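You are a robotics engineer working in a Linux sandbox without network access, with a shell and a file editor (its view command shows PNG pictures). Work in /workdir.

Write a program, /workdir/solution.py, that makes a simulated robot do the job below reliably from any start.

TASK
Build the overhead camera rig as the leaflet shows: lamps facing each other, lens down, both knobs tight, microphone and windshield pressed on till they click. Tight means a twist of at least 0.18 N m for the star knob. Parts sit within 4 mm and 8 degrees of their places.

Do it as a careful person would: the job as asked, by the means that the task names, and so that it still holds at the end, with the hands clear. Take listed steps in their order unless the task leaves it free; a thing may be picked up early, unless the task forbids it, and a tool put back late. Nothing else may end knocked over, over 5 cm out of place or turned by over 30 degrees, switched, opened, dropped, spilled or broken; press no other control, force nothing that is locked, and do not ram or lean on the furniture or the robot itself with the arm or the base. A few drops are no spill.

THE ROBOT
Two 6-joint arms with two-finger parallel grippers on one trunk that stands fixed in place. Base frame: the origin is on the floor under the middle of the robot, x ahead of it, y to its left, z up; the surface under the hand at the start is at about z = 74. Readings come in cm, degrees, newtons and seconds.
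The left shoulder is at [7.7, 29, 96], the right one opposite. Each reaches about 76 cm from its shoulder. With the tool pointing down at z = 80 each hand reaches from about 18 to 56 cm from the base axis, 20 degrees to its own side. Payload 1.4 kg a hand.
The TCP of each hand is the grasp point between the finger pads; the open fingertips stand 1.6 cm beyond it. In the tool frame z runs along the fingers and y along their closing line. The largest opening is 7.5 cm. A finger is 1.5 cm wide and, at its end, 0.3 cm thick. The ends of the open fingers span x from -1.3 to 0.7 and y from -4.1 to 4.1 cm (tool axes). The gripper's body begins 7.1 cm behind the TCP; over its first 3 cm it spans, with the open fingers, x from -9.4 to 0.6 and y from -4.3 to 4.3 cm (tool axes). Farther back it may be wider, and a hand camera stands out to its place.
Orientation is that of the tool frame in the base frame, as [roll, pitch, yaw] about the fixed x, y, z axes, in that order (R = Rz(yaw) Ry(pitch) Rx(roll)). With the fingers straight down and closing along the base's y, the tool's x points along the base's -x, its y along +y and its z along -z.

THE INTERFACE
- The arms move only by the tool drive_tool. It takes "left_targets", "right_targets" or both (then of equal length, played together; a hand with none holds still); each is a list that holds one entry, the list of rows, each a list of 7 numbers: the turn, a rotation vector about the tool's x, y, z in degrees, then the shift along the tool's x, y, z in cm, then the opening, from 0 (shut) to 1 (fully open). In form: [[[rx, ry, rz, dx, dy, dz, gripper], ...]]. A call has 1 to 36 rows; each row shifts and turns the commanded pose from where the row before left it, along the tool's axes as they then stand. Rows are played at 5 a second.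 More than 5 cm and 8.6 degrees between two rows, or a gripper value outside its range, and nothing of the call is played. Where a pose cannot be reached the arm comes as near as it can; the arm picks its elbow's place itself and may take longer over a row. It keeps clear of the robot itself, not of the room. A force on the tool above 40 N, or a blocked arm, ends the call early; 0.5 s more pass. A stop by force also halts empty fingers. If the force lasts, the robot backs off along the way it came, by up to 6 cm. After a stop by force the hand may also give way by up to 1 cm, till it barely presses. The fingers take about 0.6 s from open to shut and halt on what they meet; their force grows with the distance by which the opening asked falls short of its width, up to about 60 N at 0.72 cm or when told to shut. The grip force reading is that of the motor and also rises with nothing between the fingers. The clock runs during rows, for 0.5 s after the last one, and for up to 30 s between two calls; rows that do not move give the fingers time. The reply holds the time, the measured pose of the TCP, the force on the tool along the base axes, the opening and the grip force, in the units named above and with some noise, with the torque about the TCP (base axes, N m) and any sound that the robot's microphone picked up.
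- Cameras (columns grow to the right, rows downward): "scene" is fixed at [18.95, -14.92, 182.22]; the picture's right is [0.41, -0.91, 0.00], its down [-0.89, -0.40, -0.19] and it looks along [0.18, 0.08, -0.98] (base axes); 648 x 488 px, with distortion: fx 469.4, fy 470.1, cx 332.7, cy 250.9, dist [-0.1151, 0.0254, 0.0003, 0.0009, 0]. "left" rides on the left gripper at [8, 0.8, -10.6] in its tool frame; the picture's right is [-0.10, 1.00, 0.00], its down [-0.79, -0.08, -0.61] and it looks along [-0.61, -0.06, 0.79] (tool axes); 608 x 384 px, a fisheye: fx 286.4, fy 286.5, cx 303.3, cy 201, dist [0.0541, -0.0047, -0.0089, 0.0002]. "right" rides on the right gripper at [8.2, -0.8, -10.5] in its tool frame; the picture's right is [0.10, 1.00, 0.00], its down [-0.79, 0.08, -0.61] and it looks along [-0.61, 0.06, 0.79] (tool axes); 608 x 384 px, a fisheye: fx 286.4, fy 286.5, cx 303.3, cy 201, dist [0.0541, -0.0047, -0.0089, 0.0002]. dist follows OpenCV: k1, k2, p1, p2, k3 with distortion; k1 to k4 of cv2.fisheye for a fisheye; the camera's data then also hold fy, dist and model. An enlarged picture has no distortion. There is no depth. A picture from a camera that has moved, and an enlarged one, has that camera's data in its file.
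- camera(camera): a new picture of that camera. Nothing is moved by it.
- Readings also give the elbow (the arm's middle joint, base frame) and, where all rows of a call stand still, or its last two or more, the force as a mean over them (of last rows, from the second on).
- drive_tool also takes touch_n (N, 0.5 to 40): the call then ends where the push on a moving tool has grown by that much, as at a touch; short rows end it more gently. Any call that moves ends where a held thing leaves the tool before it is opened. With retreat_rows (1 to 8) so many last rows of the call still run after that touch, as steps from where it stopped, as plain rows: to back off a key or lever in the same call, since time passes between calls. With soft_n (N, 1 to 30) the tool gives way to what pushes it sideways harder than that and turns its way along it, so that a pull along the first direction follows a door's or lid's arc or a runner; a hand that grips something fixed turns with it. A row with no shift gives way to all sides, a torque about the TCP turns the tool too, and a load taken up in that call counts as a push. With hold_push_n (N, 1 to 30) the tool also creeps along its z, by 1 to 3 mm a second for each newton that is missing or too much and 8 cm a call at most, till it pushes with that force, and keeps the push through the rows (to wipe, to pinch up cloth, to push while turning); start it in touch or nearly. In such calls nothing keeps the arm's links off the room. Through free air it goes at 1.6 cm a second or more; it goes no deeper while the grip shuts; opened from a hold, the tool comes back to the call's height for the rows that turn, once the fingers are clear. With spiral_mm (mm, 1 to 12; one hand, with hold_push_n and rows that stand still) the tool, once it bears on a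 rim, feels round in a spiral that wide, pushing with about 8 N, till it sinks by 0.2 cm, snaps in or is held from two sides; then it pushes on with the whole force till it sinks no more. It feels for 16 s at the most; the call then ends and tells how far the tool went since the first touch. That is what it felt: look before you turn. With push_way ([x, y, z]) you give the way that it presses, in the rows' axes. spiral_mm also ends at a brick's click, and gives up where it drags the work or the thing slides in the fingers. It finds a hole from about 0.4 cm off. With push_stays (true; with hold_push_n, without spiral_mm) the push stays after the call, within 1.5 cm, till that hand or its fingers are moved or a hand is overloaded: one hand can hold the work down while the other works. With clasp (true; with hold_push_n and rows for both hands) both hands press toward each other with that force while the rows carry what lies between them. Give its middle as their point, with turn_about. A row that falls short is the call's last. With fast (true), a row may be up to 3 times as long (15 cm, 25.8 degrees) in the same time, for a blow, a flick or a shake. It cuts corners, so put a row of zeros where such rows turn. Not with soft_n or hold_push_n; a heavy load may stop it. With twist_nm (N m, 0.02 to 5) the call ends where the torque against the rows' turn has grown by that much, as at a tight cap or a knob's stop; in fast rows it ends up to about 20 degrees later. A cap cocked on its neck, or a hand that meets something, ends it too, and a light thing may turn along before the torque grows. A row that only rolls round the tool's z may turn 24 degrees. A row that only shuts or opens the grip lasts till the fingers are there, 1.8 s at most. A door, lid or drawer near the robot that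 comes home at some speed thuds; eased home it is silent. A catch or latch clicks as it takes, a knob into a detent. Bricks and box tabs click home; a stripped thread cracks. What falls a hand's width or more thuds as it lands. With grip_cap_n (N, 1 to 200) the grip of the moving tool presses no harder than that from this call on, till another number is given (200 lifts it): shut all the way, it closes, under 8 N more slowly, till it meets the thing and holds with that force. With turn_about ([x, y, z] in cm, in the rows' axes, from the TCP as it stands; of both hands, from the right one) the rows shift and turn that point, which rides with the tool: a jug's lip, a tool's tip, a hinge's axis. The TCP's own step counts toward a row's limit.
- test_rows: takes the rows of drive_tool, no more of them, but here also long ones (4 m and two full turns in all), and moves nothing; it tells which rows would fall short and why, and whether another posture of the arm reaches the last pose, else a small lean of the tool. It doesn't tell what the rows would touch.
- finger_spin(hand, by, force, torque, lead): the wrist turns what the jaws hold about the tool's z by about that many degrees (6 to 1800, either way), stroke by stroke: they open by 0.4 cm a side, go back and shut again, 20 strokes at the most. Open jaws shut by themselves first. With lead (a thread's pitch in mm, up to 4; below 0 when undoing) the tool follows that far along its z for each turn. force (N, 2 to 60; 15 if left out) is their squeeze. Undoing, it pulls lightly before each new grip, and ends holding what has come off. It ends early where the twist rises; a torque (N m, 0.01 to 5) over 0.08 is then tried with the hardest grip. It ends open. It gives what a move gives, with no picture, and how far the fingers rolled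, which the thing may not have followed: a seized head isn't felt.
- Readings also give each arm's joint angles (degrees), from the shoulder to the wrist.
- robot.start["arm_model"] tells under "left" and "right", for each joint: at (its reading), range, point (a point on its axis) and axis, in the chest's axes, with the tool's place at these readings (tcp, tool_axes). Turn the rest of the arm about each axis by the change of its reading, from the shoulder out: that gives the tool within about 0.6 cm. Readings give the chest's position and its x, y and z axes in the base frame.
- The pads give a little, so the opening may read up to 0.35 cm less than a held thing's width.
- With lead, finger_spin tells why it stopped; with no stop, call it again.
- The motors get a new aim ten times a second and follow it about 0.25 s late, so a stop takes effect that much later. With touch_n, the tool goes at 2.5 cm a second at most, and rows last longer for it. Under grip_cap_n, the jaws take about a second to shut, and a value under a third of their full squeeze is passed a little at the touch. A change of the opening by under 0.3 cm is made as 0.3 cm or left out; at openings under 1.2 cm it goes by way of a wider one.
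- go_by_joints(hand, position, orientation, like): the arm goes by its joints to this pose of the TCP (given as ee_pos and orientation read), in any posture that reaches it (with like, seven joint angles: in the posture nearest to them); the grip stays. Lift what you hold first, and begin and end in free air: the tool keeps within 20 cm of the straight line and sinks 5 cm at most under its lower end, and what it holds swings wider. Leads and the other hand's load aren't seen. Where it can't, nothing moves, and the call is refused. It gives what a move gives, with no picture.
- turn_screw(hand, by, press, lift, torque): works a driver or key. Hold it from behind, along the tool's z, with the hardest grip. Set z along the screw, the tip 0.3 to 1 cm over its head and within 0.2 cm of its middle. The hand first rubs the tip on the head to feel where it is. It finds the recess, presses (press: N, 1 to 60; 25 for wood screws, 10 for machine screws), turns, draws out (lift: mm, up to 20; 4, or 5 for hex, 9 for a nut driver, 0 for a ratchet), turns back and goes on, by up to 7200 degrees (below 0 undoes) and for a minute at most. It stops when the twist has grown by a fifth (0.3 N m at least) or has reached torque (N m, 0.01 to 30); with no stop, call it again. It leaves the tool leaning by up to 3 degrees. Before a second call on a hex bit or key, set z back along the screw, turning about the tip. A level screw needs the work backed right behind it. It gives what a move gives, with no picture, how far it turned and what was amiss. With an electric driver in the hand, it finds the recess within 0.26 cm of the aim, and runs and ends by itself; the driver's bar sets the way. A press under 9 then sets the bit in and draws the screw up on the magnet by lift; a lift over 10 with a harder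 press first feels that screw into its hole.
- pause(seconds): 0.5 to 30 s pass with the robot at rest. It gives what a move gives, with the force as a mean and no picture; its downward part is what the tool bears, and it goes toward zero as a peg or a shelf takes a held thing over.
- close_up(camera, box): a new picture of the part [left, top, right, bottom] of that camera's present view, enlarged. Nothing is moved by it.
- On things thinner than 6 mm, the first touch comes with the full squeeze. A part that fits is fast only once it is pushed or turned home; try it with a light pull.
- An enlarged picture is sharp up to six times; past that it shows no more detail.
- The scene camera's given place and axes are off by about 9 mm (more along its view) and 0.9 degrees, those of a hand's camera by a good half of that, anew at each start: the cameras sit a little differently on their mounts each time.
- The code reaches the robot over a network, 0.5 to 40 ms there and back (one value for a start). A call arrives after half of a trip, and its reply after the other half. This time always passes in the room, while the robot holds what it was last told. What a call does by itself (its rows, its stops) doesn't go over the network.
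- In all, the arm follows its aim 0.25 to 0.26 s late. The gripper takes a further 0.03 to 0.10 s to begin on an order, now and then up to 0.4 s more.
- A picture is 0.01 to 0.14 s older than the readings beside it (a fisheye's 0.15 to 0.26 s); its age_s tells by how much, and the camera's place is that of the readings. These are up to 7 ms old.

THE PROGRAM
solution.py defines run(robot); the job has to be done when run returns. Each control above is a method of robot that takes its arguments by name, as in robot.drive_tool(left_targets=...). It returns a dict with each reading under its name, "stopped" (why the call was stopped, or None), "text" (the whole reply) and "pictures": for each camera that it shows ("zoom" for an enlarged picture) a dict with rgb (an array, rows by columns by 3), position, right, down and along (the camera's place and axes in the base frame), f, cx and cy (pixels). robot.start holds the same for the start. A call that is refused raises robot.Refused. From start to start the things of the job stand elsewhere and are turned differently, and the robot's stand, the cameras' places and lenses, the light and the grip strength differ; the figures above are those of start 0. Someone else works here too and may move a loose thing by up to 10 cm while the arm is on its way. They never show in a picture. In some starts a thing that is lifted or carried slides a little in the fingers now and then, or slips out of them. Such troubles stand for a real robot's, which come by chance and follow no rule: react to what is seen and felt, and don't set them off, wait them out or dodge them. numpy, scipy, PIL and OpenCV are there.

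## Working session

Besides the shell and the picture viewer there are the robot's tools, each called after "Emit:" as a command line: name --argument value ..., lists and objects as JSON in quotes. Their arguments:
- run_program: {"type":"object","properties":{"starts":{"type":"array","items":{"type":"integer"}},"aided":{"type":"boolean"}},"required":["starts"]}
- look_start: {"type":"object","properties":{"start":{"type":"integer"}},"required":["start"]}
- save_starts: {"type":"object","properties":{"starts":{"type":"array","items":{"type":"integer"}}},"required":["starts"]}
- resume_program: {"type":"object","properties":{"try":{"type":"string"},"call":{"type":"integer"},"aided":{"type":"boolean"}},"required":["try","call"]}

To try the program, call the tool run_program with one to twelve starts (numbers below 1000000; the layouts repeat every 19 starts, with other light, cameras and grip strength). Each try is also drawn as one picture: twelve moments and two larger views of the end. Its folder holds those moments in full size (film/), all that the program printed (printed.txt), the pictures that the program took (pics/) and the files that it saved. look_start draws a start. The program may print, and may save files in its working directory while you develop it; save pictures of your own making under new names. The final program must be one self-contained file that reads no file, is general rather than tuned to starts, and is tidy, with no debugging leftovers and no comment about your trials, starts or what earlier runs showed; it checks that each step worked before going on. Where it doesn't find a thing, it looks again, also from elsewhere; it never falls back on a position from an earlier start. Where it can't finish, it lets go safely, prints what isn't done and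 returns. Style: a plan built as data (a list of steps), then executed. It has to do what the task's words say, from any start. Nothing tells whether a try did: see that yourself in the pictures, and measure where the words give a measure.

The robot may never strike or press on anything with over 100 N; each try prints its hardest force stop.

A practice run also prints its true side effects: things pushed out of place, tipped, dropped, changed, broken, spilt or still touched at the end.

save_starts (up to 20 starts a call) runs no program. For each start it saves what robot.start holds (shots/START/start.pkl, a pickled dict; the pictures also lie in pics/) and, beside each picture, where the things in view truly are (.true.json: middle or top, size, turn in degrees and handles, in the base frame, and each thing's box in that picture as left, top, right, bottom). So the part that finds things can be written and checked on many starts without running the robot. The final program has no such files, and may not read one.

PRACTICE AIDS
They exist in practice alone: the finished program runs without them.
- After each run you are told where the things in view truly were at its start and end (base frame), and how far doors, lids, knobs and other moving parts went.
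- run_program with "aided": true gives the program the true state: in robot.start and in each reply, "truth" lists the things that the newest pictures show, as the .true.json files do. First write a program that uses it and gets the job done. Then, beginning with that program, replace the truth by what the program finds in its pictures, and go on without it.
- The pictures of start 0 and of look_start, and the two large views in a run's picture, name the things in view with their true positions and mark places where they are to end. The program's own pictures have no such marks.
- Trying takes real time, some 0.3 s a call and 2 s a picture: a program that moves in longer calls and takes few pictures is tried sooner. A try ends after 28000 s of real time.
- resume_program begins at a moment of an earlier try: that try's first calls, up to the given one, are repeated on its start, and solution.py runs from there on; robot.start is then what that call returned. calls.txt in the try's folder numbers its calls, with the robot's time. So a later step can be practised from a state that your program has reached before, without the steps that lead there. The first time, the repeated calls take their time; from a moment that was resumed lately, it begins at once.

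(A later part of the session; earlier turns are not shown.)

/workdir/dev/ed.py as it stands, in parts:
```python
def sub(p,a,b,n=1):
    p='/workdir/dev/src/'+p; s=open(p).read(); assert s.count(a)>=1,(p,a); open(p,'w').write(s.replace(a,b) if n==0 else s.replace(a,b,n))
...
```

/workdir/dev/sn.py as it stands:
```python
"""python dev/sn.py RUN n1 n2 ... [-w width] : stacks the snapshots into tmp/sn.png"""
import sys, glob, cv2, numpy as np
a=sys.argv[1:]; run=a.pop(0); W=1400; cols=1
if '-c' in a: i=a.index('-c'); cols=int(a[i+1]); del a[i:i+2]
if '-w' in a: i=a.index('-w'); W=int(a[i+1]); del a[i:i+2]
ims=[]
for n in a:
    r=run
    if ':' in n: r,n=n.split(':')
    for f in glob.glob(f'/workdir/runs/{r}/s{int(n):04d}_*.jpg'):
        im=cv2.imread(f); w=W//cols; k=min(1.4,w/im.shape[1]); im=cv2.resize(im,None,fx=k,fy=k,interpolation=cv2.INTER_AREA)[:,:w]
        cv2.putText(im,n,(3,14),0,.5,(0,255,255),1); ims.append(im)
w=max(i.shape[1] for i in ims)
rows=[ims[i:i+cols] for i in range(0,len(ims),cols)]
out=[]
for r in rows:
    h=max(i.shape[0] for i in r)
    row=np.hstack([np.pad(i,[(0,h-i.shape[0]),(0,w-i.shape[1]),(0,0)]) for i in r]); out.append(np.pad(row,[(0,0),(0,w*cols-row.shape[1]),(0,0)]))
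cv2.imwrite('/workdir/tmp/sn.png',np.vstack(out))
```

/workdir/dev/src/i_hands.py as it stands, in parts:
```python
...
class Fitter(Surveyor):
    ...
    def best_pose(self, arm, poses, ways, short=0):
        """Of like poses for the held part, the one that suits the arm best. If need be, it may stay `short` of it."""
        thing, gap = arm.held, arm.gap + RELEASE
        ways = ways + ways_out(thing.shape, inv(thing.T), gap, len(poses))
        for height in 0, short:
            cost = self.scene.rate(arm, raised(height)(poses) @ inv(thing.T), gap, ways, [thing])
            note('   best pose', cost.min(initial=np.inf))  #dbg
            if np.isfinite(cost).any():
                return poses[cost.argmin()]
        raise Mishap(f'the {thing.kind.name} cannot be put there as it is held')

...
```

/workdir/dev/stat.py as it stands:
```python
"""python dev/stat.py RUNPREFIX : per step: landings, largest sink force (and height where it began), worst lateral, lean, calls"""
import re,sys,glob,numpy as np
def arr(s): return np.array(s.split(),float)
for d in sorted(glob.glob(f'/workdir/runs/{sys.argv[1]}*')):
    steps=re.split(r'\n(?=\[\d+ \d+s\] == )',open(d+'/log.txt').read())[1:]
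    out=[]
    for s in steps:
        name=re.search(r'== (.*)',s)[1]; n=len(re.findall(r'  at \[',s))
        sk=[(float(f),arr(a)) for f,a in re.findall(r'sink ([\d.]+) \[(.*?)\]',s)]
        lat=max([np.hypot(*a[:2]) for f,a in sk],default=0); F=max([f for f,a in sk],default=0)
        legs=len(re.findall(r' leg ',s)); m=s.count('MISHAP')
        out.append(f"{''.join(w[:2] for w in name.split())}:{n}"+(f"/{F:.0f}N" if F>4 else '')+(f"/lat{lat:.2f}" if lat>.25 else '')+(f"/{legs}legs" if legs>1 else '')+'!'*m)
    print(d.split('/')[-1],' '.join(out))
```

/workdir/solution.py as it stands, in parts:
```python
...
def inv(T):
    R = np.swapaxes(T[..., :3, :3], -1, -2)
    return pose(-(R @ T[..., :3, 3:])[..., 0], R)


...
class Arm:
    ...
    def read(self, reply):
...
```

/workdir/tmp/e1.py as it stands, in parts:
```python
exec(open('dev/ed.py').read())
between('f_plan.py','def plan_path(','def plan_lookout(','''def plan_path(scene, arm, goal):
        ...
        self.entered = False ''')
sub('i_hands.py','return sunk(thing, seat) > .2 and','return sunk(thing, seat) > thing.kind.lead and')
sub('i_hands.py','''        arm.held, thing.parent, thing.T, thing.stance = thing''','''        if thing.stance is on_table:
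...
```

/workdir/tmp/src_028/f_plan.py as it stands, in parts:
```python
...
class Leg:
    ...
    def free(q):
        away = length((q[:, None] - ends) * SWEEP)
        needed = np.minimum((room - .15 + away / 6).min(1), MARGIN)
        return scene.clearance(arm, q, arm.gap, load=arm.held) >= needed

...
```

Emit:
run_program --starts '[199,190,192,193,196,197,198,200,203,204,205,180]'

```text
start 199: the program ran to its end; ended at 1234 s after 930 calls; force stops 0; side effects: none; picture: runs/038_start199/film.png
truly, at the start (base frame, cm): square post middle [45.4, 33.5, 83.0], turned -97.0 degrees; video lamp middle [37.1, 42.4, 78.0], turned 86.0 degrees; orange filter middle [39.7, -28.7, 77.5], turned -124.0 degrees; square post middle [44.5, 27.0, 83.0], turned -97.0 degrees; video lamp middle [61.6, 0.1, 78.0], turned -11.0 degrees; blue filter middle [43.3, -23.2, 77.5], turned -124.0 degrees; cross bar middle [30.1, 15.7, 74.5], turned -89.0 degrees; camera cradle middle [30.7, -40.4, 75.2], turned -142.0 degrees; little camera middle [53.6, 29.1, 75.9], turned 81.0 degrees; star knob middle [62.2, 10.7, 75.0], turned 121.0 degrees; star knob middle [31.2, 35.2, 75.0], turned 8.0 degrees; microphone middle [30.8, -24.8, 75.1], turned 142.0 degrees; windshield middle [61.9, -8.7, 75.5], turned 176.0 degrees; post block middle [44.9, 30.2, 75.4], turned -97.0 degrees; rig base middle [46.5, -1.0, 76.7], turned -90.0 degrees; filter block middle [41.6, -26.0, 75.1], turned -124.0 degrees
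truly, at the end (base frame, cm): square post middle [48.3, 12.0, 84.0], turned -92.0 degrees; video lamp middle [40.9, 11.0, 79.6], turned 1.0 degrees; orange filter middle [40.9, 10.2, 82.6], turned -178.0 degrees; square post middle [48.3, -14.0, 84.0], turned 179.0 degrees; video lamp middle [40.9, -13.0, 79.6], turned -180.0 degrees; blue filter middle [40.9, -12.2, 82.6], turned -179.0 degrees; cross bar middle [48.3, -1.0, 91.1], turned -90.0 degrees; camera cradle middle [48.3, -1.0, 91.8], turned -90.0 degrees; little camera middle [48.3, -1.0, 92.9], turned 89.0 degrees; star knob middle [48.3, -14.0, 92.6], turned 12.0 degrees; star knob middle [48.3, 12.0, 92.6], turned 26.0 degrees; microphone middle [53.1, -8.0, 78.6], turned -119.0 degrees; windshield middle [53.1, -8.0, 81.3], turned 135.0 degrees; filter block middle [41.3, -25.8, 75.1], turned -122.0 degrees; post block middle [44.8, 30.2, 75.4], turned -97.0 degrees; white candle middle [53.0, 55.8, 78.7], turned -90.0 degrees
The rig is built.

start 190: the program ran to its end; ended at 1207 s after 917 calls; force stops 0; side effects: none; picture: runs/038_start190/film.png
truly, at the start (base frame, cm): square post middle [57.0, 11.4, 83.0], turned -84.0 degrees; video lamp middle [32.7, 11.2, 78.0], turned 32.0 degrees; orange filter middle [48.1, -40.7, 77.5], turned -82.0 degrees; square post middle [57.7, 4.8, 83.0], turned -84.0 degrees; video lamp middle [56.9, -16.0, 78.0], turned 56.0 degrees; blue filter middle [47.2, -34.2, 77.5], turned -82.0 degrees; cross bar middle [23.4, -6.0, 74.5], turned -83.0 degrees; camera cradle middle [25.1, -43.1, 75.2], turned 150.0 degrees; little camera middle [23.2, 28.0, 75.9], turned -18.0 degrees; star knob middle [41.3, 12.7, 75.0],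 turned 179.0 degrees; star knob middle [56.0, -3.4, 75.0], turned 31.0 degrees; microphone middle [55.0, -40.6, 75.1], turned -25.0 degrees; windshield middle [25.3, -28.1, 75.5], turned -116.0 degrees; rig base middle [41.5, -11.0, 76.7], turned -90.0 degrees; post block middle [57.4, 8.1, 75.4], turned -84.0 degrees; filter block middle [47.8, -37.4, 75.1], turned -82.0 degrees
truly, at the end (base frame, cm): square post middle [43.3, 2.0, 84.0], turned -91.0 degrees; video lamp middle [35.9, 1.0, 79.6], turned -1.0 degrees; orange filter middle [35.9, 0.2, 82.6], turned -1.0 degrees; square post middle [43.3, -24.0, 84.0], turned -2.0 degrees; video lamp middle [35.9, -23.0, 79.6], turned -180.0 degrees; blue filter middle [35.9, -22.2, 82.6], turned 0.0 degrees; cross bar middle [43.3, -11.0, 91.1], turned -90.0 degrees; camera cradle middle [43.3, -11.0, 91.8], turned 91.0 degrees; little camera middle [43.3, -11.0, 92.9], turned -89.0 degrees; star knob middle [43.3, 2.0, 92.6], turned -155.0 degrees; star knob middle [43.3, -24.0, 92.6], turned -62.0 degrees; microphone middle [48.1, -18.0, 78.6], turned -115.0 degrees; windshield middle [48.1, -18.0, 81.3], turned 167.0 degrees; white candle middle [48.0, 45.8, 78.7], turned -90.0 degrees; filter block middle [47.7, -37.4, 75.1], turned -82.0 degrees; red candle middle [48.0, 49.4, 78.7], turned -90.0 degrees
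The rig is built.

start 192: the program ran to its end; ended at 1522 s after 1091 calls; force stops 0; side effects: none; picture: runs/038_start192/film.png
truly, at the start (base frame, cm): square post middle [65.5, 6.1, 83.0], turned -103.0 degrees; video lamp middle [35.7, 9.7, 78.0], turned 73.0 degrees; orange filter middle [58.4, -50.2, 77.5], turned -59.0 degrees; square post middle [64.0, -0.3, 83.0], turned -103.0 degrees; video lamp middle [46.0, -61.4, 78.0], turned 79.0 degrees; blue filter middle [54.9, -44.6, 77.5], turned -59.0 degrees; cross bar middle [32.8, -22.0, 74.5], turned 87.0 degrees; camera cradle middle [35.1, -59.1, 75.2], turned 109.0 degrees; little camera middle [36.7, 21.1, 75.9], turned -10.0 degrees; star knob middle [62.5, 13.9, 75.0], turned 118.0 degrees; star knob middle [41.3, 0.7, 75.0], turned 154.0 degrees; microphone middle [37.5, -44.2, 75.1], turned -113.0 degrees; windshield middle [45.8, -53.0, 75.5], turned 123.0 degrees; rig base middle [46.5, -21.0, 76.7], turned -90.0 degrees; cork candle holder middle [35.0, 51.5, 75.4], turned -90.0 degrees; cork candle holder middle [43.0, 51.5, 75.4], turned -90.0 degrees
truly, at the end (base frame, cm): square post middle [48.3, -8.0, 84.0], turned 179.0 degrees; video lamp middle [40.9, -9.0, 79.6], turned 1.0 degrees; orange filter middle [40.9, -9.8, 82.6], turned 1.0 degrees; square post middle [48.3, -34.0, 84.0], turned 179.0 degrees; video lamp middle [40.9, -33.0, 79.6], turned -179.0 degrees; blue filter middle [40.9, -32.2, 82.6], turned 0.0 degrees; cross bar middle [48.3, -20.9, 91.1], turned -90.0 degrees; camera cradle middle [48.3, -20.9, 91.8], turned 91.0 degrees; little camera middle [48.3, -20.9, 92.9], turned -89.0 degrees; star knob middle [48.3, -8.0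, 92.6], turned 78.0 degrees; star knob middle [48.3, -34.0, 92.6], turned 117.0 degrees; microphone middle [53.1, -28.0, 78.6], turned 129.0 degrees; windshield middle [53.1, -28.0, 81.3], turned 109.0 degrees; white candle middle [53.0, 35.8, 78.7], turned -90.0 degrees; red candle middle [53.0, 39.4, 78.7], turned -90.0 degrees; cork candle holder middle [35.0, 51.5, 75.4], turned -90.0 degrees
The rig is built.

start 193: the program ran to its end; ended at 1740 s after 1287 calls; force stops 0; side effects: none; picture: runs/038_start193/film.png
truly, at the start (base frame, cm): square post middle [60.2, 26.3, 83.0], turned -111.0 degrees; video lamp middle [40.0, 25.1, 78.0], turned -140.0 degrees; orange filter middle [56.5, -29.3, 77.5], turned -72.0 degrees; square post middle [57.9, 20.2, 83.0], turned -111.0 degrees; video lamp middle [35.8, -33.3, 78.0], turned 31.0 degrees; blue filter middle [54.5, -23.0, 77.5], turned -72.0 degrees; cross bar middle [30.7, -3.3, 74.5], turned -88.0 degrees; camera cradle middle [38.9, -25.7, 75.2], turned -169.0 degrees; little camera middle [54.9, 36.0, 75.9], turned 44.0 degrees; star knob middle [30.2, 28.4, 75.0], turned -80.0 degrees; star knob middle [47.1, 26.9, 75.0], turned -112.0 degrees; microphone middle [59.5, -10.8, 75.1], turned 148.0 degrees; windshield middle [56.6, -39.6, 75.5], turned -92.0 degrees; post block middle [59.1, 23.3, 75.4], turned -111.0 degrees; rig base middle [46.5, -1.0, 76.7], turned -90.0 degrees; filter block middle [55.7, -26.1, 75.1], turned -72.0 degrees
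truly, at the end (base frame, cm): square post middle [48.3, 12.0, 84.0], turned -92.0 degrees; video lamp middle [40.9, 11.0, 79.6], turned 0.0 degrees; orange filter middle [40.9, 10.2, 82.6], turned 0.0 degrees; square post middle [48.3, -14.0, 84.0], turned 178.0 degrees; video lamp middle [40.9, -13.0, 79.6], turned -179.0 degrees; blue filter middle [40.9, -12.2, 82.6], turned -178.0 degrees; cross bar middle [48.4, -0.9, 91.1], turned -90.0 degrees; camera cradle middle [48.4, -1.0, 91.8], turned 90.0 degrees; little camera middle [48.3, -0.9, 92.9], turned 90.0 degrees; star knob middle [48.3, 12.0, 92.6], turned -131.0 degrees; star knob middle [48.3, -14.0, 92.6], turned -105.0 degrees; microphone middle [53.1, -8.0, 78.6], turned 136.0 degrees; windshield middle [53.1, -8.0, 81.3], turned -130.0 degrees; filter block middle [55.5, -26.1, 75.1], turned -72.0 degrees; white candle middle [53.0, 55.8, 78.7], turned -90.0 degrees; post block middle [58.6, 23.4, 75.4], turned -113.0 degrees
The rig is built.

start 196: the program ran to its end; ended at 1356 s after 960 calls; force stops 0; side effects: none; picture: runs/038_start196/film.png
truly, at the start (base frame, cm): square post middle [54.9, 15.1, 83.0], turned -105.0 degrees; video lamp middle [33.7, 6.9, 78.0], turned 51.0 degrees; orange filter middle [53.2, -44.1, 77.5], turned -98.0 degrees; square post middle [53.2, 8.8, 83.0], turned -105.0 degrees; video lamp middle [34.1, -37.2, 78.0], turned -128.0 degrees; blue filter middle [54.2, -37.6, 77.5], turned -98.0 degrees; cross bar middle [32.7, -16.8, 74.5], turned -86.0 degrees; camera cradle middle [34.3, -49.3, 75.2], turned 127.0 degrees; little camera middle [41.3, 28.1, 75.9], turned -75.0 degrees; star knob middle [31.0, 14.5, 75.0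], turned 35.0 degrees; star knob middle [40.5, 5.5, 75.0], turned -168.0 degrees; microphone middle [52.5, -54.9, 75.1], turned 34.0 degrees; windshield middle [43.0, -36.6, 75.5], turned -96.0 degrees; rig base middle [46.5, -16.0, 76.7], turned -90.0 degrees; post block middle [54.0, 12.0, 75.4], turned -105.0 degrees; filter block middle [53.9, -40.9, 75.1], turned -98.0 degrees
truly, at the end (base frame, cm): square post middle [48.3, -3.0, 84.0], turned -91.0 degrees; video lamp middle [40.9, -4.0, 79.6], turned 0.0 degrees; orange filter middle [40.9, -4.8, 82.7], turned 1.0 degrees; square post middle [48.3, -28.9, 84.0], turned 180.0 degrees; video lamp middle [40.9, -27.9, 79.6], turned 180.0 degrees; blue filter middle [40.9, -27.1, 82.6], turned -179.0 degrees; cross bar middle [48.3, -15.9, 91.1], turned 90.0 degrees; camera cradle middle [48.2, -15.9, 91.8], turned 90.0 degrees; little camera middle [48.2, -15.8, 92.9], turned -90.0 degrees; star knob middle [48.3, -3.0, 92.6], turned -23.0 degrees; star knob middle [48.3, -28.9, 92.6], turned 153.0 degrees; microphone middle [53.1, -23.0, 78.6], turned 130.0 degrees; windshield middle [53.1, -23.0, 81.3], turned -118.0 degrees; white candle middle [53.0, 40.8, 78.7], turned -90.0 degrees; red candle middle [53.0, 44.4, 78.7], turned -90.0 degrees; red candle middle [53.0, 48.0, 78.7], turned -90.0 degrees
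The rig is built.

start 197: the program ran to its end; ended at 1340 s after 930 calls; force stops 0; side effects: none; picture: runs/038_start197/film.png
truly, at the start (base frame, cm): square post middle [51.3, 17.9, 83.0], turned -99.0 degrees; video lamp middle [39.0, 20.7, 78.0], turned -151.0 degrees; orange filter middle [50.0, -38.9, 77.5], turned -90.0 degrees; square post middle [50.3, 11.4, 83.0], turned -99.0 degrees; video lamp middle [59.1, -14.4, 78.0], turned -99.0 degrees; blue filter middle [50.0, -32.3, 77.5], turned -90.0 degrees; cross bar middle [25.5, -9.8, 74.5], turned -100.0 degrees; camera cradle middle [25.1, -34.8, 75.2], turned 122.0 degrees; little camera middle [27.7, 29.0, 75.9], turned -168.0 degrees; star knob middle [50.2, 26.4, 75.0], turned -58.0 degrees; star knob middle [59.8, 3.6, 75.0], turned -135.0 degrees; microphone middle [33.9, -34.0, 75.1], turned -167.0 degrees; windshield middle [35.8, -43.3, 75.5], turned 105.0 degrees; post block middle [50.8, 14.6, 75.4], turned -99.0 degrees; rig base middle [41.5, -11.0, 76.7], turned -90.0 degrees; white candle middle [48.0, 45.8, 78.7], turned -90.0 degrees
truly, at the end (base frame, cm): square post middle [43.3, 2.0, 84.0], turned -91.0 degrees; video lamp middle [35.9, 1.0, 79.6], turned -1.0 degrees; orange filter middle [35.9, 0.2, 82.6], turned -1.0 degrees; square post middle [43.3, -24.0, 84.0], turned -91.0 degrees; video lamp middle [35.9, -23.0, 79.6], turned -180.0 degrees; blue filter middle [35.9, -22.2, 82.6], turned 180.0 degrees; cross bar middle [43.2, -11.1, 91.1], turned 90.0 degrees; camera cradle middle [43.3, -11.0, 91.8], turned 91.0 degrees; little camera middle [43.3, -11.0, 92.9], turned 91.0 degrees; star knob middle [43.3, 2.0, 92.6],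 turned -66.0 degrees; star knob middle [43.3, -24.0, 92.6], turned 122.0 degrees; microphone middle [48.1, -18.0, 78.6], turned 135.0 degrees; windshield middle [48.1, -18.0, 81.3], turned 121.0 degrees; white candle middle [48.0, 45.8, 78.7], turned -90.0 degrees; red candle middle [48.0, 49.4, 78.7], turned -90.0 degrees; filter block middle [50.3, -35.6, 75.1], turned -90.0 degrees
The rig is built.

start 198: the program ran to its end; ended at 1553 s after 1129 calls; force stops 0; side effects: none; picture: runs/038_start198/film.png
truly, at the start (base frame, cm): square post middle [48.2, 22.4, 83.0], turned -80.0 degrees; video lamp middle [34.0, 10.4, 78.0], turned 3.0 degrees; orange filter middle [49.3, -42.8, 77.5], turned -97.0 degrees; square post middle [49.3, 15.9, 83.0], turned -80.0 degrees; video lamp middle [56.8, -36.2, 78.0], turned -74.0 degrees; blue filter middle [50.1, -36.2, 77.5], turned -97.0 degrees; cross bar middle [30.7, -13.9, 74.5], turned 86.0 degrees; camera cradle middle [40.7, -34.7, 75.2], turned -133.0 degrees; little camera middle [73.0, 16.9, 75.9], turned 51.0 degrees; star knob middle [34.6, 36.2, 75.0], turned -85.0 degrees; star knob middle [38.1, 20.8, 75.0], turned 3.0 degrees; microphone middle [59.7, -15.8, 75.1], turned -113.0 degrees; windshield middle [41.1, -49.2, 75.5], turned 62.0 degrees; post block middle [48.8, 19.2, 75.4], turned -80.0 degrees; rig base middle [46.5, -11.0, 76.7], turned -90.0 degrees; filter block middle [49.8, -39.5, 75.1], turned -97.0 degrees
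truly, at the end (base frame, cm): square post middle [48.3, 2.0, 84.0], turned -92.0 degrees; video lamp middle [40.9, 1.0, 79.6], turned -1.0 degrees; orange filter middle [40.9, 0.2, 82.6], turned 0.0 degrees; square post middle [48.3, -24.0, 84.0], turned 0.0 degrees; video lamp middle [40.9, -23.0, 79.6], turned -179.0 degrees; blue filter middle [40.9, -22.2, 82.6], turned 2.0 degrees; cross bar middle [48.4, -11.0, 91.1], turned -90.0 degrees; camera cradle middle [48.4, -11.1, 91.8], turned -90.0 degrees; little camera middle [48.5, -11.1, 92.9], turned 90.0 degrees; star knob middle [48.3, 2.0, 92.6], turned 104.0 degrees; star knob middle [48.3, -24.0, 92.6], turned -69.0 degrees; microphone middle [53.1, -18.0, 78.6], turned 85.0 degrees; windshield middle [53.1, -18.0, 81.3], turned -103.0 degrees; filter block middle [49.6, -39.5, 75.1], turned -96.0 degrees; white candle middle [53.0, 45.8, 78.7], turned -90.0 degrees; post block middle [48.6, 19.1, 75.4], turned -80.0 degrees
windshield: the seat of the windshield is not where it was
windshield: the seat of the windshield is not where it was
The rig is built.

start 200: the program ran to its end; ended at 1330 s after 945 calls; force stops 0; side effects: none; picture: runs/038_start200/film.png
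truly, at the start (base frame, cm): square post middle [52.2, 23.6, 83.0], turned -102.0 degrees; video lamp middle [34.8, 33.6, 78.0], turned -102.0 degrees; orange filter middle [53.3, -40.6, 77.5], turned -84.0 degrees; square post middle [50.9, 17.1, 83.0], turned -102.0 degrees; video lamp middle [41.1, -38.0, 78.0], turned -169.0 degrees; blue filter middle [52.6, -34.0, 77.5], turned -84.0 degrees; cross bar middle [29.1, -20.9, 74.5], turned -90.0 degrees; camera cradle middle [41.4, -47.9, 75.2], turned -163.0 degrees; little camera middle [29.9, 21.6, 75.9], turned 156.0 degrees; star knob middle [31.9, 2.4, 75.0], turned 177.0 degrees; star knob middle [38.4, 13.4, 75.0], turned -111.0 degrees; microphone middle [62.0, -42.4, 75.1], turned 160.0 degrees; windshield middle [34.3, -39.8, 75.5], turned 173.0 degrees; rig base middle [46.5, -11.0, 76.7], turned -90.0 degrees; filter block middle [53.1, -37.3, 75.1], turned -84.0 degrees; post block middle [51.6, 20.3, 75.4], turned -102.0 degrees
truly, at the end (base frame, cm): square post middle [48.3, 2.0, 84.0], turned -92.0 degrees; video lamp middle [40.9, 1.0, 79.6], turned -1.0 degrees; orange filter middle [40.9, 0.2, 82.6], turned 0.0 degrees; square post middle [48.3, -24.0, 84.0], turned -92.0 degrees; video lamp middle [40.9, -23.0, 79.6], turned 180.0 degrees; blue filter middle [40.9, -22.2, 82.6], turned -1.0 degrees; cross bar middle [48.3, -11.0, 91.1], turned 90.0 degrees; camera cradle middle [48.3, -11.0, 91.8], turned 90.0 degrees; little camera middle [48.3, -11.0, 92.9], turned 90.0 degrees; star knob middle [48.3, -24.0, 92.6], turned 57.0 degrees; star knob middle [48.3, 2.0, 92.6], turned -140.0 degrees; microphone middle [53.1, -18.0, 78.6], turned 134.0 degrees; windshield middle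 [53.1, -18.0, 81.3], turned 136.0 degrees; white candle middle [53.0, 45.8, 78.7], turned -90.0 degrees; filter block middle [53.0, -37.3, 75.1], turned -83.0 degrees; red candle middle [53.0, 49.4, 78.7], turned -90.0 degrees
The rig is built.

start 203: the program ran to its end; ended at 1636 s after 1178 calls; force stops 0; side effects: none; picture: runs/038_start203/film.png
truly, at the start (base frame, cm): square post middle [45.8, 25.0, 83.0], turned -63.0 degrees; video lamp middle [55.8, 40.0, 78.0], turned 96.0 degrees; orange filter middle [53.9, -33.6, 77.5], turned -84.0 degrees; square post middle [48.9, 19.1, 83.0], turned -63.0 degrees; video lamp middle [61.8, -30.6, 78.0], turned -163.0 degrees; blue filter middle [53.2, -27.0, 77.5], turned -84.0 degrees; cross bar middle [30.7, -11.1, 74.5], turned -88.0 degrees; camera cradle middle [37.7, -37.3, 75.2], turned 175.0 degrees; little camera middle [28.6, 14.5, 75.9], turned 116.0 degrees; star knob middle [63.8, -6.0, 75.0], turned 13.0 degrees; star knob middle [60.3, 2.2, 75.0], turned -67.0 degrees; microphone middle [43.5, -30.2, 75.1], turned -144.0 degrees; windshield middle [41.0, -44.2, 75.5], turned 34.0 degrees; rig base middle [46.5, -6.0, 76.7], turned -90.0 degrees; post block middle [47.4, 22.1, 75.4], turned -63.0 degrees; filter block middle [53.7, -30.3, 75.1], turned -84.0 degrees
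truly, at the end (base frame, cm): square post middle [48.3, 7.0, 84.0], turned -91.0 degrees; video lamp middle [40.9, 6.0, 79.6], turned 0.0 degrees; orange filter middle [40.9, 5.2, 82.6], turned 1.0 degrees; square post middle [48.3, -19.0, 84.0], turned -2.0 degrees; video lamp middle [40.9, -18.0, 79.6], turned -179.0 degrees; blue filter middle [40.9, -17.2, 82.6], turned -178.0 degrees; cross bar middle [48.3, -6.0, 91.1], turned 90.0 degrees; camera cradle middle [48.2, -6.0, 91.8], turned 90.0 degrees; little camera middle [48.2, -5.9, 92.9], turned 90.0 degrees; star knob middle [48.3, -19.0, 92.6], turned -40.0 degrees; star knob middle [48.3, 7.0, 92.6], turned -79.0 degrees; microphone middle [53.1, -13.0, 78.6], turned 130.0 degrees; windshield middle [53.1, -13.0, 81.3], turned -118.0 degrees; post block middle [47.0, 21.8, 75.4], turned -65.0 degrees; filter block middle [53.5, -30.3, 75.1], turned -83.0 degrees; white candle middle [53.0, 50.8, 78.7], turned -90.0 degrees
left knob: the star knob is no longer where it was
The rig is built.

start 204: the program ran to its end; ended at 1401 s after 1033 calls; force stops 0; side effects: none; picture: runs/038_start204/film.png
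truly, at the start (base frame, cm): square post middle [59.6, 18.1, 83.0], turned -104.0 degrees; video lamp middle [35.4, 10.6, 78.0], turned -110.0 degrees; orange filter middle [59.4, -36.8, 77.5], turned -91.0 degrees; square post middle [58.1, 11.7, 83.0], turned -104.0 degrees; video lamp middle [32.2, -32.8, 78.0], turned 35.0 degrees; blue filter middle [59.6, -30.2, 77.5], turned -91.0 degrees; cross bar middle [25.2, -4.9, 74.5], turned -95.0 degrees; camera cradle middle [34.7, -53.2, 75.2], turned 127.0 degrees; little camera middle [42.9, 27.0, 75.9], turned 174.0 degrees; star knob middle [28.8, 18.1, 75.0], turned 5.0 degrees; star knob middle [63.6, 26.8, 75.0], turned 104.0 degrees; microphone middle [48.8, -33.1, 75.1], turned -155.0 degrees; windshield middle [32.8, -40.6, 75.5], turned -85.0 degrees; rig base middle [41.5, -11.0, 76.7], turned -90.0 degrees; cork candle holder middle [30.0, 61.5, 75.4], turned -90.0 degrees; white candle middle [48.0, 45.8, 78.7], turned -90.0 degrees
truly, at the end (base frame, cm): square post middle [43.3, 2.0, 84.0], turned -92.0 degrees; video lamp middle [35.9, 1.0, 79.6], turned 0.0 degrees; orange filter middle [35.9, 0.2, 82.7], turned 0.0 degrees; square post middle [43.3, -24.0, 84.0], turned 179.0 degrees; video lamp middle [35.9, -23.0, 79.6], turned -180.0 degrees; blue filter middle [35.9, -22.2, 82.6], turned 1.0 degrees; cross bar middle [43.3, -11.0, 91.1], turned 90.0 degrees; camera cradle middle [43.3, -11.1, 91.8], turned -89.0 degrees; little camera middle [43.3, -11.0, 92.9], turned 91.0 degrees; star knob middle [43.3, -24.0, 92.6], turned -101.0 degrees; star knob middle [43.3, 2.0, 92.6], turned 60.0 degrees; microphone middle [48.1, -18.0, 78.6], turned 127.0 degrees; windshield middle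 [48.1, -18.0, 81.3], turned -122.0 degrees; white candle middle [48.0, 45.8, 78.7], turned -90.0 degrees; red candle middle [48.0, 49.4, 78.7], turned -90.0 degrees; red candle middle [48.0, 53.0, 78.7], turned -90.0 degrees
cross bar: the cross bar is no longer where it was
The rig is built.

start 205: the program ran to its end; ended at 1573 s after 1141 calls; force stops 0; side effects: none; picture: runs/038_start205/film.png
truly, at the start (base frame, cm): square post middle [42.3, 26.4, 83.0], turned -89.0 degrees; video lamp middle [54.0, 7.8, 78.0], turned 85.0 degrees; orange filter middle [54.8, -19.3, 77.5], turned -104.0 degrees; square post middle [42.4, 19.8, 83.0], turned -89.0 degrees; video lamp middle [30.8, -29.8, 78.0], turned -98.0 degrees; blue filter middle [56.5, -12.9, 77.5], turned -104.0 degrees; cross bar middle [26.0, -3.1, 74.5], turned -87.0 degrees; camera cradle middle [33.0, -41.0, 75.2], turned -51.0 degrees; little camera middle [23.3, 18.4, 75.9], turned -147.0 degrees; star knob middle [26.5, 35.0, 75.0], turned -115.0 degrees; star knob middle [51.4, 24.8, 75.0], turned -148.0 degrees; microphone middle [21.7, -29.3, 75.1], turned -121.0 degrees; windshield middle [51.1, -30.2, 75.5], turned 166.0 degrees; post block middle [42.4, 23.1, 75.4], turned -89.0 degrees; rig base middle [41.5, -1.0, 76.7], turned -90.0 degrees; white candle middle [48.0, 55.8, 78.7], turned -90.0 degrees
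truly, at the end (base frame, cm): square post middle [43.3, 12.0, 84.0], turned -92.0 degrees; video lamp middle [35.9, 11.0, 79.6], turned 0.0 degrees; orange filter middle [35.9, 10.2, 82.6], turned -180.0 degrees; square post middle [43.3, -14.0, 84.0], turned -91.0 degrees; video lamp middle [35.9, -13.0, 79.6], turned 179.0 degrees; blue filter middle [35.9, -12.2, 82.6], turned 180.0 degrees; cross bar middle [43.4, -0.9, 91.1], turned -90.0 degrees; camera cradle middle [43.4, -0.9, 91.8], turned -89.0 degrees; little camera middle [43.5, -0.9, 92.9], turned 91.0 degrees; star knob middle [43.3, 12.0, 92.6], turned -166.0 degrees; star knob middle [43.3, -14.0, 92.6], turned 151.0 degrees; windshield middle [48.1, -8.0, 81.3], turned 136.0 degrees; post block middle [42.1, 23.0, 75.4], turned -89.0 degrees; white candle middle [48.0, 55.8, 78.7], turned -90.0 degrees; red candle middle [48.0, 59.4, 78.7], turned -90.0 degrees; filter block middle [55.7, -16.1, 75.1], turned -104.0 degrees
The rig is built.

start 180: the program ran to its end; ended at 1264 s after 949 calls; force stops 0; side effects: none; picture: runs/038_start180/film.png
truly, at the start (base frame, cm): square post middle [45.4, 33.5, 83.0], turned -97.0 degrees; video lamp middle [37.1, 42.4, 78.0], turned 86.0 degrees; orange filter middle [39.7, -28.7, 77.5], turned -124.0 degrees; square post middle [44.5, 27.0, 83.0], turned -97.0 degrees; video lamp middle [61.6, 0.1, 78.0], turned -11.0 degrees; blue filter middle [43.3, -23.2, 77.5], turned -124.0 degrees; cross bar middle [30.1, 15.7, 74.5], turned -89.0 degrees; camera cradle middle [30.7, -40.4, 75.2], turned -142.0 degrees; little camera middle [53.6, 29.1, 75.9], turned 81.0 degrees; star knob middle [62.2, 10.7, 75.0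], turned 121.0 degrees; star knob middle [31.2, 35.2, 75.0], turned 8.0 degrees; microphone middle [30.8, -24.8, 75.1], turned 142.0 degrees; windshield middle [61.9, -8.7, 75.5], turned 176.0 degrees; filter block middle [41.6, -26.0, 75.1], turned -124.0 degrees; post block middle [44.9, 30.2, 75.4], turned -97.0 degrees; rig base middle [46.5, -1.0, 76.7], turned -90.0 degrees
truly, at the end (base frame, cm): square post middle [48.3, 12.0, 84.0], turned -91.0 degrees; video lamp middle [40.9, 11.0, 79.6], turned 0.0 degrees; orange filter middle [40.9, 10.2, 82.6], turned -179.0 degrees; square post middle [48.3, -14.0, 84.0], turned 179.0 degrees; video lamp middle [40.9, -13.0, 79.6], turned -180.0 degrees; blue filter middle [40.9, -12.2, 82.6], turned 180.0 degrees; cross bar middle [48.2, -0.9, 91.1], turned -90.0 degrees; camera cradle middle [48.2, -1.0, 91.8], turned -91.0 degrees; little camera middle [48.3, -1.0, 92.9], turned 89.0 degrees; star knob middle [48.3, -14.0, 92.6], turned -63.0 degrees; star knob middle [48.3, 12.0, 92.6], turned 30.0 degrees; microphone middle [53.1, -8.0, 78.6], turned -118.0 degrees; windshield middle [53.1, -8.0, 81.3], turned 141.0 degrees; filter block middle [41.7, -26.1, 75.1], turned -123.0 degrees; post block middle [44.7, 30.2, 75.4], turned -98.0 degrees; white candle middle [53.0, 55.8, 78.7], turned -90.0 degrees
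The rig is built.
```

```bash
cd /workdir && cp -r dev/src tmp/src_038 && export OMP_NUM_THREADS=1 && python dev/stat.py 038 2>&1 | cut -c1-220 | head -40
```

```text
038_start180 mi:2/18N wi:1/18N/lat0.34 rila:1/12N/lat0.50/2legs lela:1 blfi:1 orfi:1/7N ripo:1 lepo:1 crba:1 rikn:2/2legs lekn:2 cr:1/5N/2legs ca:1
038_start190 mi:1/18N/2legs wi:1/11N/lat0.32/2legs rila:1 lela:1/7N blfi:1 orfi:1 ripo:1 lepo:2 crba:3 rikn:1 lekn:1 cr:1 ca:1/2legs
038_start192 mi:4/18N/2legs wi:1/18N/lat0.30 rila:2/12N lela:1 blfi:1/7N orfi:1/7N ripo:1/12N/lat0.29/2legs lepo:1 crba:1 rikn:1 lekn:1 cr:1 ca:1/6N
038_start193 mi:4/18N/lat0.27 wi:4/11N/2legs rila:1 lela:1 blfi:1 orfi:1 ripo:1 lepo:5 crba:2 rikn:1 lekn:1 cr:1/5N ca:1
038_start196 mi:1/18N/lat0.31/2legs wi:1/18N rila:1 lela:1/12N/lat0.36 blfi:2/7N orfi:1/17N ripo:1 lepo:2/10N crba:2 rikn:1 lekn:3 cr:1 ca:1/2legs
038_start197 mi:1/18N/lat0.34/2legs wi:1/11N rila:1/12N/lat0.28 lela:1/12N/2legs blfi:1 orfi:2 ripo:1 lepo:1 crba:3 rikn:1 lekn:1 cr:1/5N ca:1/5N/lat0.30
038_start198 mi:1/18N/2legs wi:5/11N/lat0.42/3legs!! rila:1 lela:2 blfi:1/7N orfi:1/7N ripo:1 lepo:1 crba:3 rikn:1 lekn:1 cr:1/6N ca:1/6N/lat0.30
038_start199 mi:1/18N wi:1/18N/lat0.53 rila:1/2legs lela:1 blfi:1 orfi:1 ripo:2 lepo:1 crba:1 rikn:1/2legs lekn:1 cr:1/2legs ca:1
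038_start200 mi:1/18N/lat0.32/2legs wi:1/11N/2legs rila:1 lela:1 blfi:1/7N orfi:1 ripo:1/12N/lat0.29 lepo:3 crba:2/lat0.27 rikn:1 lekn:1 cr:1/6N ca:1
038_start203 mi:2/18N/lat0.30 wi:3/18N/lat0.35 rila:1 lela:3 blfi:6/7N orfi:1/7N ripo:1 lepo:1 crba:2 rikn:1 lekn:3/2legs! cr:1 ca:1/5N
038_start204 mi:1/11N/2legs wi:1/18N/lat0.29 rila:1 lela:1/12N blfi:1/7N orfi:2 ripo:1/13N/lat0.26 lepo:3 crba:7/2legs! rikn:1 lekn:1 cr:1 ca:1/5N/lat0.27
038_start205 mi:1/18N/2legs wi:1/18N/lat0.40 rila:1 lela:1/12N blfi:1 orfi:2/17N/lat0.34 ripo:2/10N/lat0.29 lepo:1 crba:12 rikn:1 lekn:4/2legs cr:1 ca:1
```

```bash
cd /workdir && a=$(grep "== windshield" runs/038_start198/log.txt | head -1 | tr -d '[' | cut -d' ' -f1); b=$(grep "== right lamp" runs/038_start198/log.txt | head -1 | tr -d '[' | cut -d' ' -f1); awk -F'[][ ]' -v a=$a -v b=$b '$2>=a-8 && $2<=b' runs/038_start198/log.txt | grep -v -E "lash|score|locate|settle|trials|relax|checkpoint|sink" | sed 's/  */ /g; s/\b0\./\./g' | cut -c1-130 | head -70
```

```text
[120 125s] measure microphone [.61 .88] .61 moved [ .01 -. .02 -.05 -. .09] left [-.04 .02 .07 .08 .09 -.06] right [-.05 .01 -.13 
[125 132s] >> heard: snap
[128 137s] == windshield
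[129 142s] lookout right 586 1.21 1.0 23.24
[132 145s] measure windshield [.83 .63] .83 moved [ .01 -.23 .22 -.19 .05 . ] right [ .16 -.32 -.26 .36 .02 -.01]
[132 145s] leg right 8.61 width 3.0 lean .07 90.0 hold [.5 . 1.6] via [ 46.47 -10.71 77.15]
[136 152s] measure windshield [.83 . ] .83 moved [ . .16 -.32 .39 .01 . ] right [-.01 .04 -.18 -.09 -.08 .02]
[140 157s] shut 2.86 for 3.0
[141 159s] best pose 1.23
[144 163s] measure windshield [.72 .9 ] .72 moved [.12 .01 .07 .38 .03 .35] right [ .01 -.01 .01 .06 .17 .06]
[149 169s] lookout right 595 1.46 1.0 20.98
[152 171s] measure windshield [.83 .71] .83 moved [-.02 -.54 .14 .15 -.06 . ] right [ .09 -.05 -.22 -.04 .34 -.22]
[152 171s] leg right 3.99 width 3.0 lean 45.06 45.0 hold [.46 . 1.88] via None
[156 175s] measure windshield [.71 .94] .71 moved [-.06 -.1 -.16 -.19 -.03 -.01] right [ .01 -.05 -.04 -.03 .18 -.06]
[161 182s] shut 2.71 for 3.0
[162 183s] best pose 1.55
[163 189s] lookout left 593 .2 .62 52.73
[166 192s] measure windshield [.77 .31 .86] .77 moved [ .18 .02 .13 .21 1.08 -.01] right [-.02 -.06 .04 -.48 .36 .1 ]
[166 192s] lookout left 593 .14 .62 59.04
[169 197s] measure windshield [.77 .32 .86] .77 moved [ . . -. .04 -.05 -.08] right [-.02 -.01 .01 -.09 .07 -.05]
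[169 197s] lookout left 593 .12 .5 52.74
[172 202s] measure windshield [.77 .33 .87] .77 moved [ . . -.01 .01 -.06 -. ] right [-.01 -. .01 -.06 .01 -.07]
[172 202s] lookout left 593 .14 .62 59.04
[173 206s] MISHAP the seat of the windshield is not where it was
[210 251s] rig .83 .48 [ .01 -.02 -. -. . -.07]
[210 251s] best pose 1.59
[211 260s] lookout left 593 .13 .5 52.74
[214 263s] measure windshield [.77 .3 .88] .77 moved [-. -.01 .01 -.41 -.1 -.18] right [-.02 -.05 .04 -.44 .33 .1 ]
[214 263s] lookout left 593 .14 .62 59.03
[217 268s] measure windshield [.77 .39 .87] .77 moved [ . . .01 -.01 -.01 -.13] right [-.02 -.02 .01 -.09 .09 -.05]
[217 268s] lookout left 593 .09 .5 53.14
[220 271s] measure windshield [.77 .42 .87] .77 moved [-. -. -.01 .01 -.03 .02] right [-.01 -. . -.04 .03 -.04]
[223 272s] measure windshield [.77 .37 .87] .77 moved [-. -. . -.07 .08 -.05] right [-.06 -.02 -.03 .03 .03 -.1 ]
[223 272s] lookout left 592 .1 .5 52.79
[226 277s] measure windshield [.77 .4 .87] .77 moved [. .01 .01 .07 .01 .3 ] right [-. -.01 -. -.01 -. -.03]
[226 277s] lookout left 592 .07 .38 53.86
[229 282s] measure windshield [.77 .36 .87] .77 moved [-. -. -.01 -.07 .05 .1 ] right [-.01 .01 -.01 -.04 .06 .08]
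[229 282s] line up .9 [ .01 .12 3.11 .17 -.03 -.26] [ .06 -.01 -.01 .09 .38 .43]
[234 288s] at [ .13 .19 1.9 .02 -.66 -.08] [-2.1 -1.6 4. ]
[236 288s] measure windshield [.77 . .89] .77 moved [ .01 . . .03 -.1 .08] right [-.08 -.03 -.02 -.01 -.17 -.12]
[236 288s] lookout left 593 .04 .38 66.4
[239 291s] measure windshield [.77 . .88] .77 moved [ . . .01 -.05 .02 -.06] right [ .02 -.02 .01 -.06 .02 -.02]
[239 291s] lookout left 593 .04 .25 52.8
[242 296s] measure windshield [.77 . .89] .77 moved [-. -. -.01 .01 -.02 -.04] right [-.01 .01 -. .01 -.02 -.03]
[242 296s] lookout left 593 .05 .38 66.4
[243 300s] MISHAP the seat of the windshield is not where it was
[246 304s] best pose 2.34
[250 313s] measure windshield [.71 .92] .71 moved [ .01 . .01 -.04 -.14 -.19] right [ . -. .02 -. .18 -.02]
[292 361s] rig .87 .69 [-.02 -.03 -. -. . .07]
[292 361s] lookout right 596 1.3 1.0 20.98
[295 368s] measure windshield [.84 .73] .84 moved [-.02 .22 .34 .2 -.08 -. ] right [ .09 -.04 -.26 -.07 .42 -.3 ]
[295 368s] leg right 4.17 width 3.0 lean 50.08 40.0 hold [.39 . 1.91] via None
[299 372s] measure windshield [.75 .93] .75 moved [-.06 -.12 -.2 -.19 .06 -.01] right [ .01 -.04 -.03 -.05 .22 -.05]
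[302 377s] shut 2.76 for 3.0
[303 379s] best pose 1.54
[304 383s] lookout left 582 1.19 1.0 26.44
[309 386s] measure windshield [.77 .83 .93] .77 moved [ .09 -.01 .12 -.57 1.03 -.98] left [-. . .01 .02 .1 .04] right [ .13 -.05 -
[314 389s] measure windshield [.77 .82 .93] .77 moved [ .05 .08 .01 1.94 -1.18 -.62] left [ .01 . .01 .02 -.04 .03] right [-.12 -.
[314 389s] line up .9 [-.05 -.03 2.89 .12 .04 .36] [ .24 .1 .01 1.86 -1.24 -.88]
[319 391s] measure windshield [.76 .82 .93] .76 moved [ .02 .05 -.01 1.29 -.49 .22] left [-. . -. . .01 -. ] right [ .06 .04 .09 -
[319 391s] line up .6 [ .06 -.1 2.71 -.13 .08 -.02] [-.08 .1 -.05 1.3 -.56 .26]
[324 392s] measure windshield [.78 .81 .93] .78 moved [ .02 .04 -.01 1.01 -.48 .36] left [-. . . .01 -. . ] right [ .1 -.01 .09 .1
[324 392s] line up .6 [-.01 -.05 2.72 -.12 .15 -.17] [-.11 .03 -.01 1.06 -.47 .61]
[326 395s] at [-.07 .01 2.14 -.01 .94 -.38] [ 3.6 -.9 3.8]
[333 404s] at [ .02 -.1 2.11 -.09 .17 -.18] [ 1.2 -1.7 3.8]
[340 412s] at [-.01 -.06 2.1 .52 .25 .08] [-3.4 .2 3.7]
[347 420s] at [ .02 .19 1.61 .72 -.35 .1 ] [.8 . 1.1]
[351 420s] measure windshield [.78 .79 .93] .78 moved [ .02 .03 .03 .72 -.36 .7 ] left [-. . . . .01 -.01] right [-.16 -.03 -.08 -
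[356 427s] >> heard: snap
[359 431s] == right lamp
```

```bash
cd /workdir && export OMP_NUM_THREADS=1 && grep -E "^\[(166|309) " runs/038_start198/log.txt | grep lash | cut -c1-90; python dev/sn.py 038_start198 166 309 -c 1 -w 1400; ls runs/038_start198/cp_* | tr '\n' ' ' | sed 's/runs.038_start198.//g'
```

```text
[166 192s]       lash right [ 33.9   50.81  76.44  50.86 134.79 -87.63] [-0.14  0.25 -0.17
[309 386s]       lash right [-3.09 50.83 74.01 53.71 49.07 82.89] [-0.13  0.02  0.15 -0.11
cp_1015.pkl cp_1059.pkl cp_1080.pkl cp_128.pkl cp_173.pkl cp_220.pkl cp_243.pkl cp_309.pkl cp_359.pkl cp_379.pkl cp_403.pkl cp_420.pkl cp_454.pkl cp_471.pkl cp_511.pkl cp_528.pkl cp_561.pkl cp_586.pkl cp_59.pkl cp_615.pkl cp_633.pkl cp_659.pkl cp_679.pkl cp_718.pkl cp_738.pkl cp_835.pkl cp_852.pkl cp_95.pkl cp_998.pkl 
```

View /workdir/tmp/sn.png

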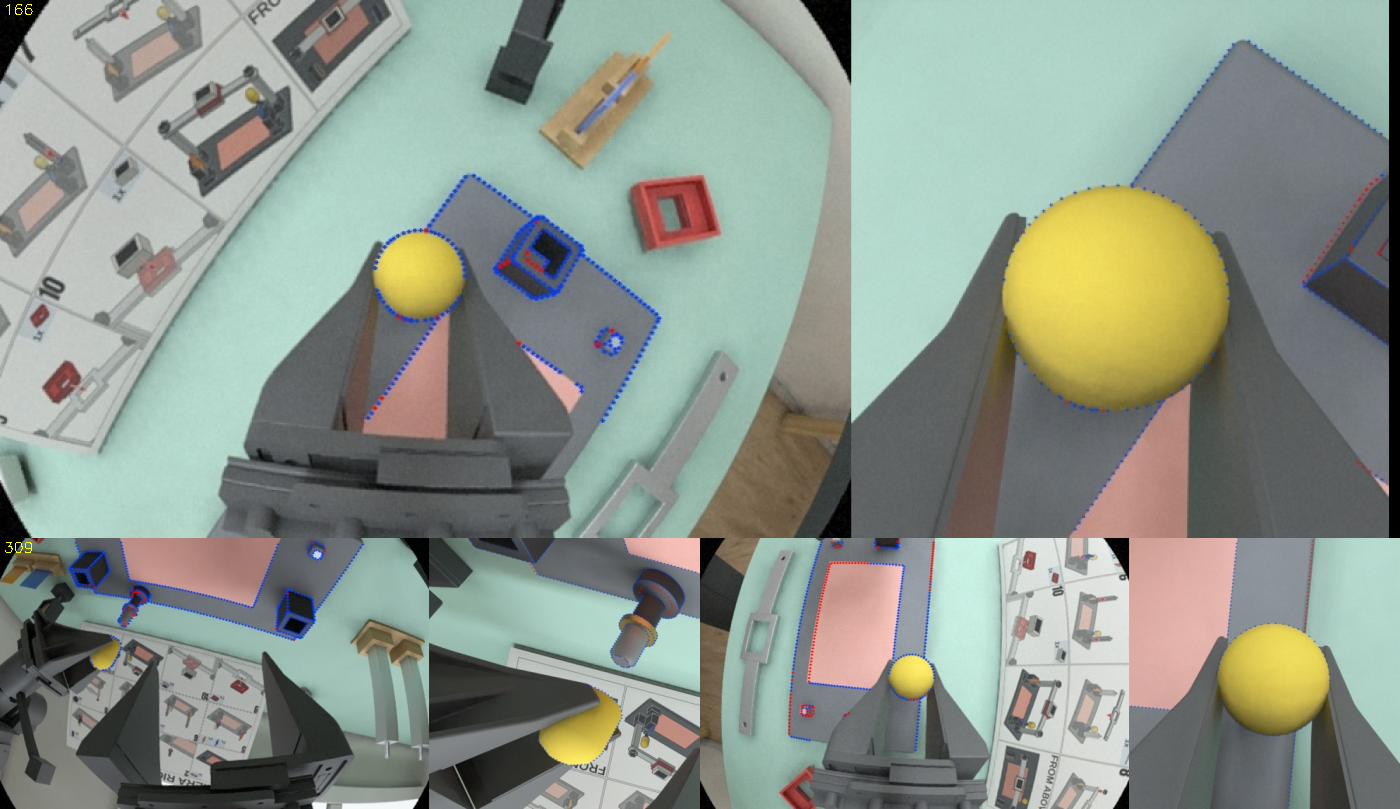

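```bash
cd /workdir && export OMP_NUM_THREADS=1 && python - <<'E'
exec(open('dev/ed.py').read())
sub('i_hands.py','''        """Of like poses for the held part, the one that suits the arm best. If need be, it may stay `short` of it."""
''','''        """Of like poses for the held part, the one that suits the arm best and leaves the other arm's view free.

        If need be, the part may stay `short` of it."""
''')
sub('i_hands.py','''        for height in 0, short:
''','''        in_view = 2 * (arm.side * (poses @ inv(thing.T))[:, 1, 2]).clip(0)
        for height in 0, short:
''')
sub('i_hands.py','''                return poses[cost.argmin()]''','''                return poses[(cost + in_view).argmin()]''')
E
(python dev/dry.py "range(0,19,2)" > tmp/dryA.txt 2>&1 &) ; timeout 480 python dev/dry.py "range(1,19,2)" > tmp/dryB.txt 2>&1; sleep 50; cat tmp/dryA.txt tmp/dryB.txt | wc -l; grep -E "NOWAY|!!|~|Error" tmp/dryA.txt tmp/dryB.txt
python dev/build.py final && python dev/lint.py | grep -v "unused local"; grep -n -i -E "\b(note|snap|keep|checkpoint|DEBUG|pickle|truth|open)\(|dbg|start [0-9]|earlier run|trial run" solution.py; python -c "import solution; print(len(solution.PLAN))"; tail -9 solution.py
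```

```text
19
tmp/dryA.txt:16 * 6r 9r4r 3r 3l 4r 4r 4l 3l 5r 9r 4l 4r(,~1.6,) 4l (21s, paths 5s)
attrs never read set()
attrs never set {'STRAY', 'PRIOR', 'USUAL'}
lines 2446 >120: 0 >130: 0
13
                self.travel(arm, PARK)


def run(robot):
    builder = Builder(robot)
    builder.build()
    builder.finish()
    undone = [step.name for step in builder.undone(PLAN)]
    print('Not done: ' + ', '.join(undone) if undone else 'The rig is built.')
```

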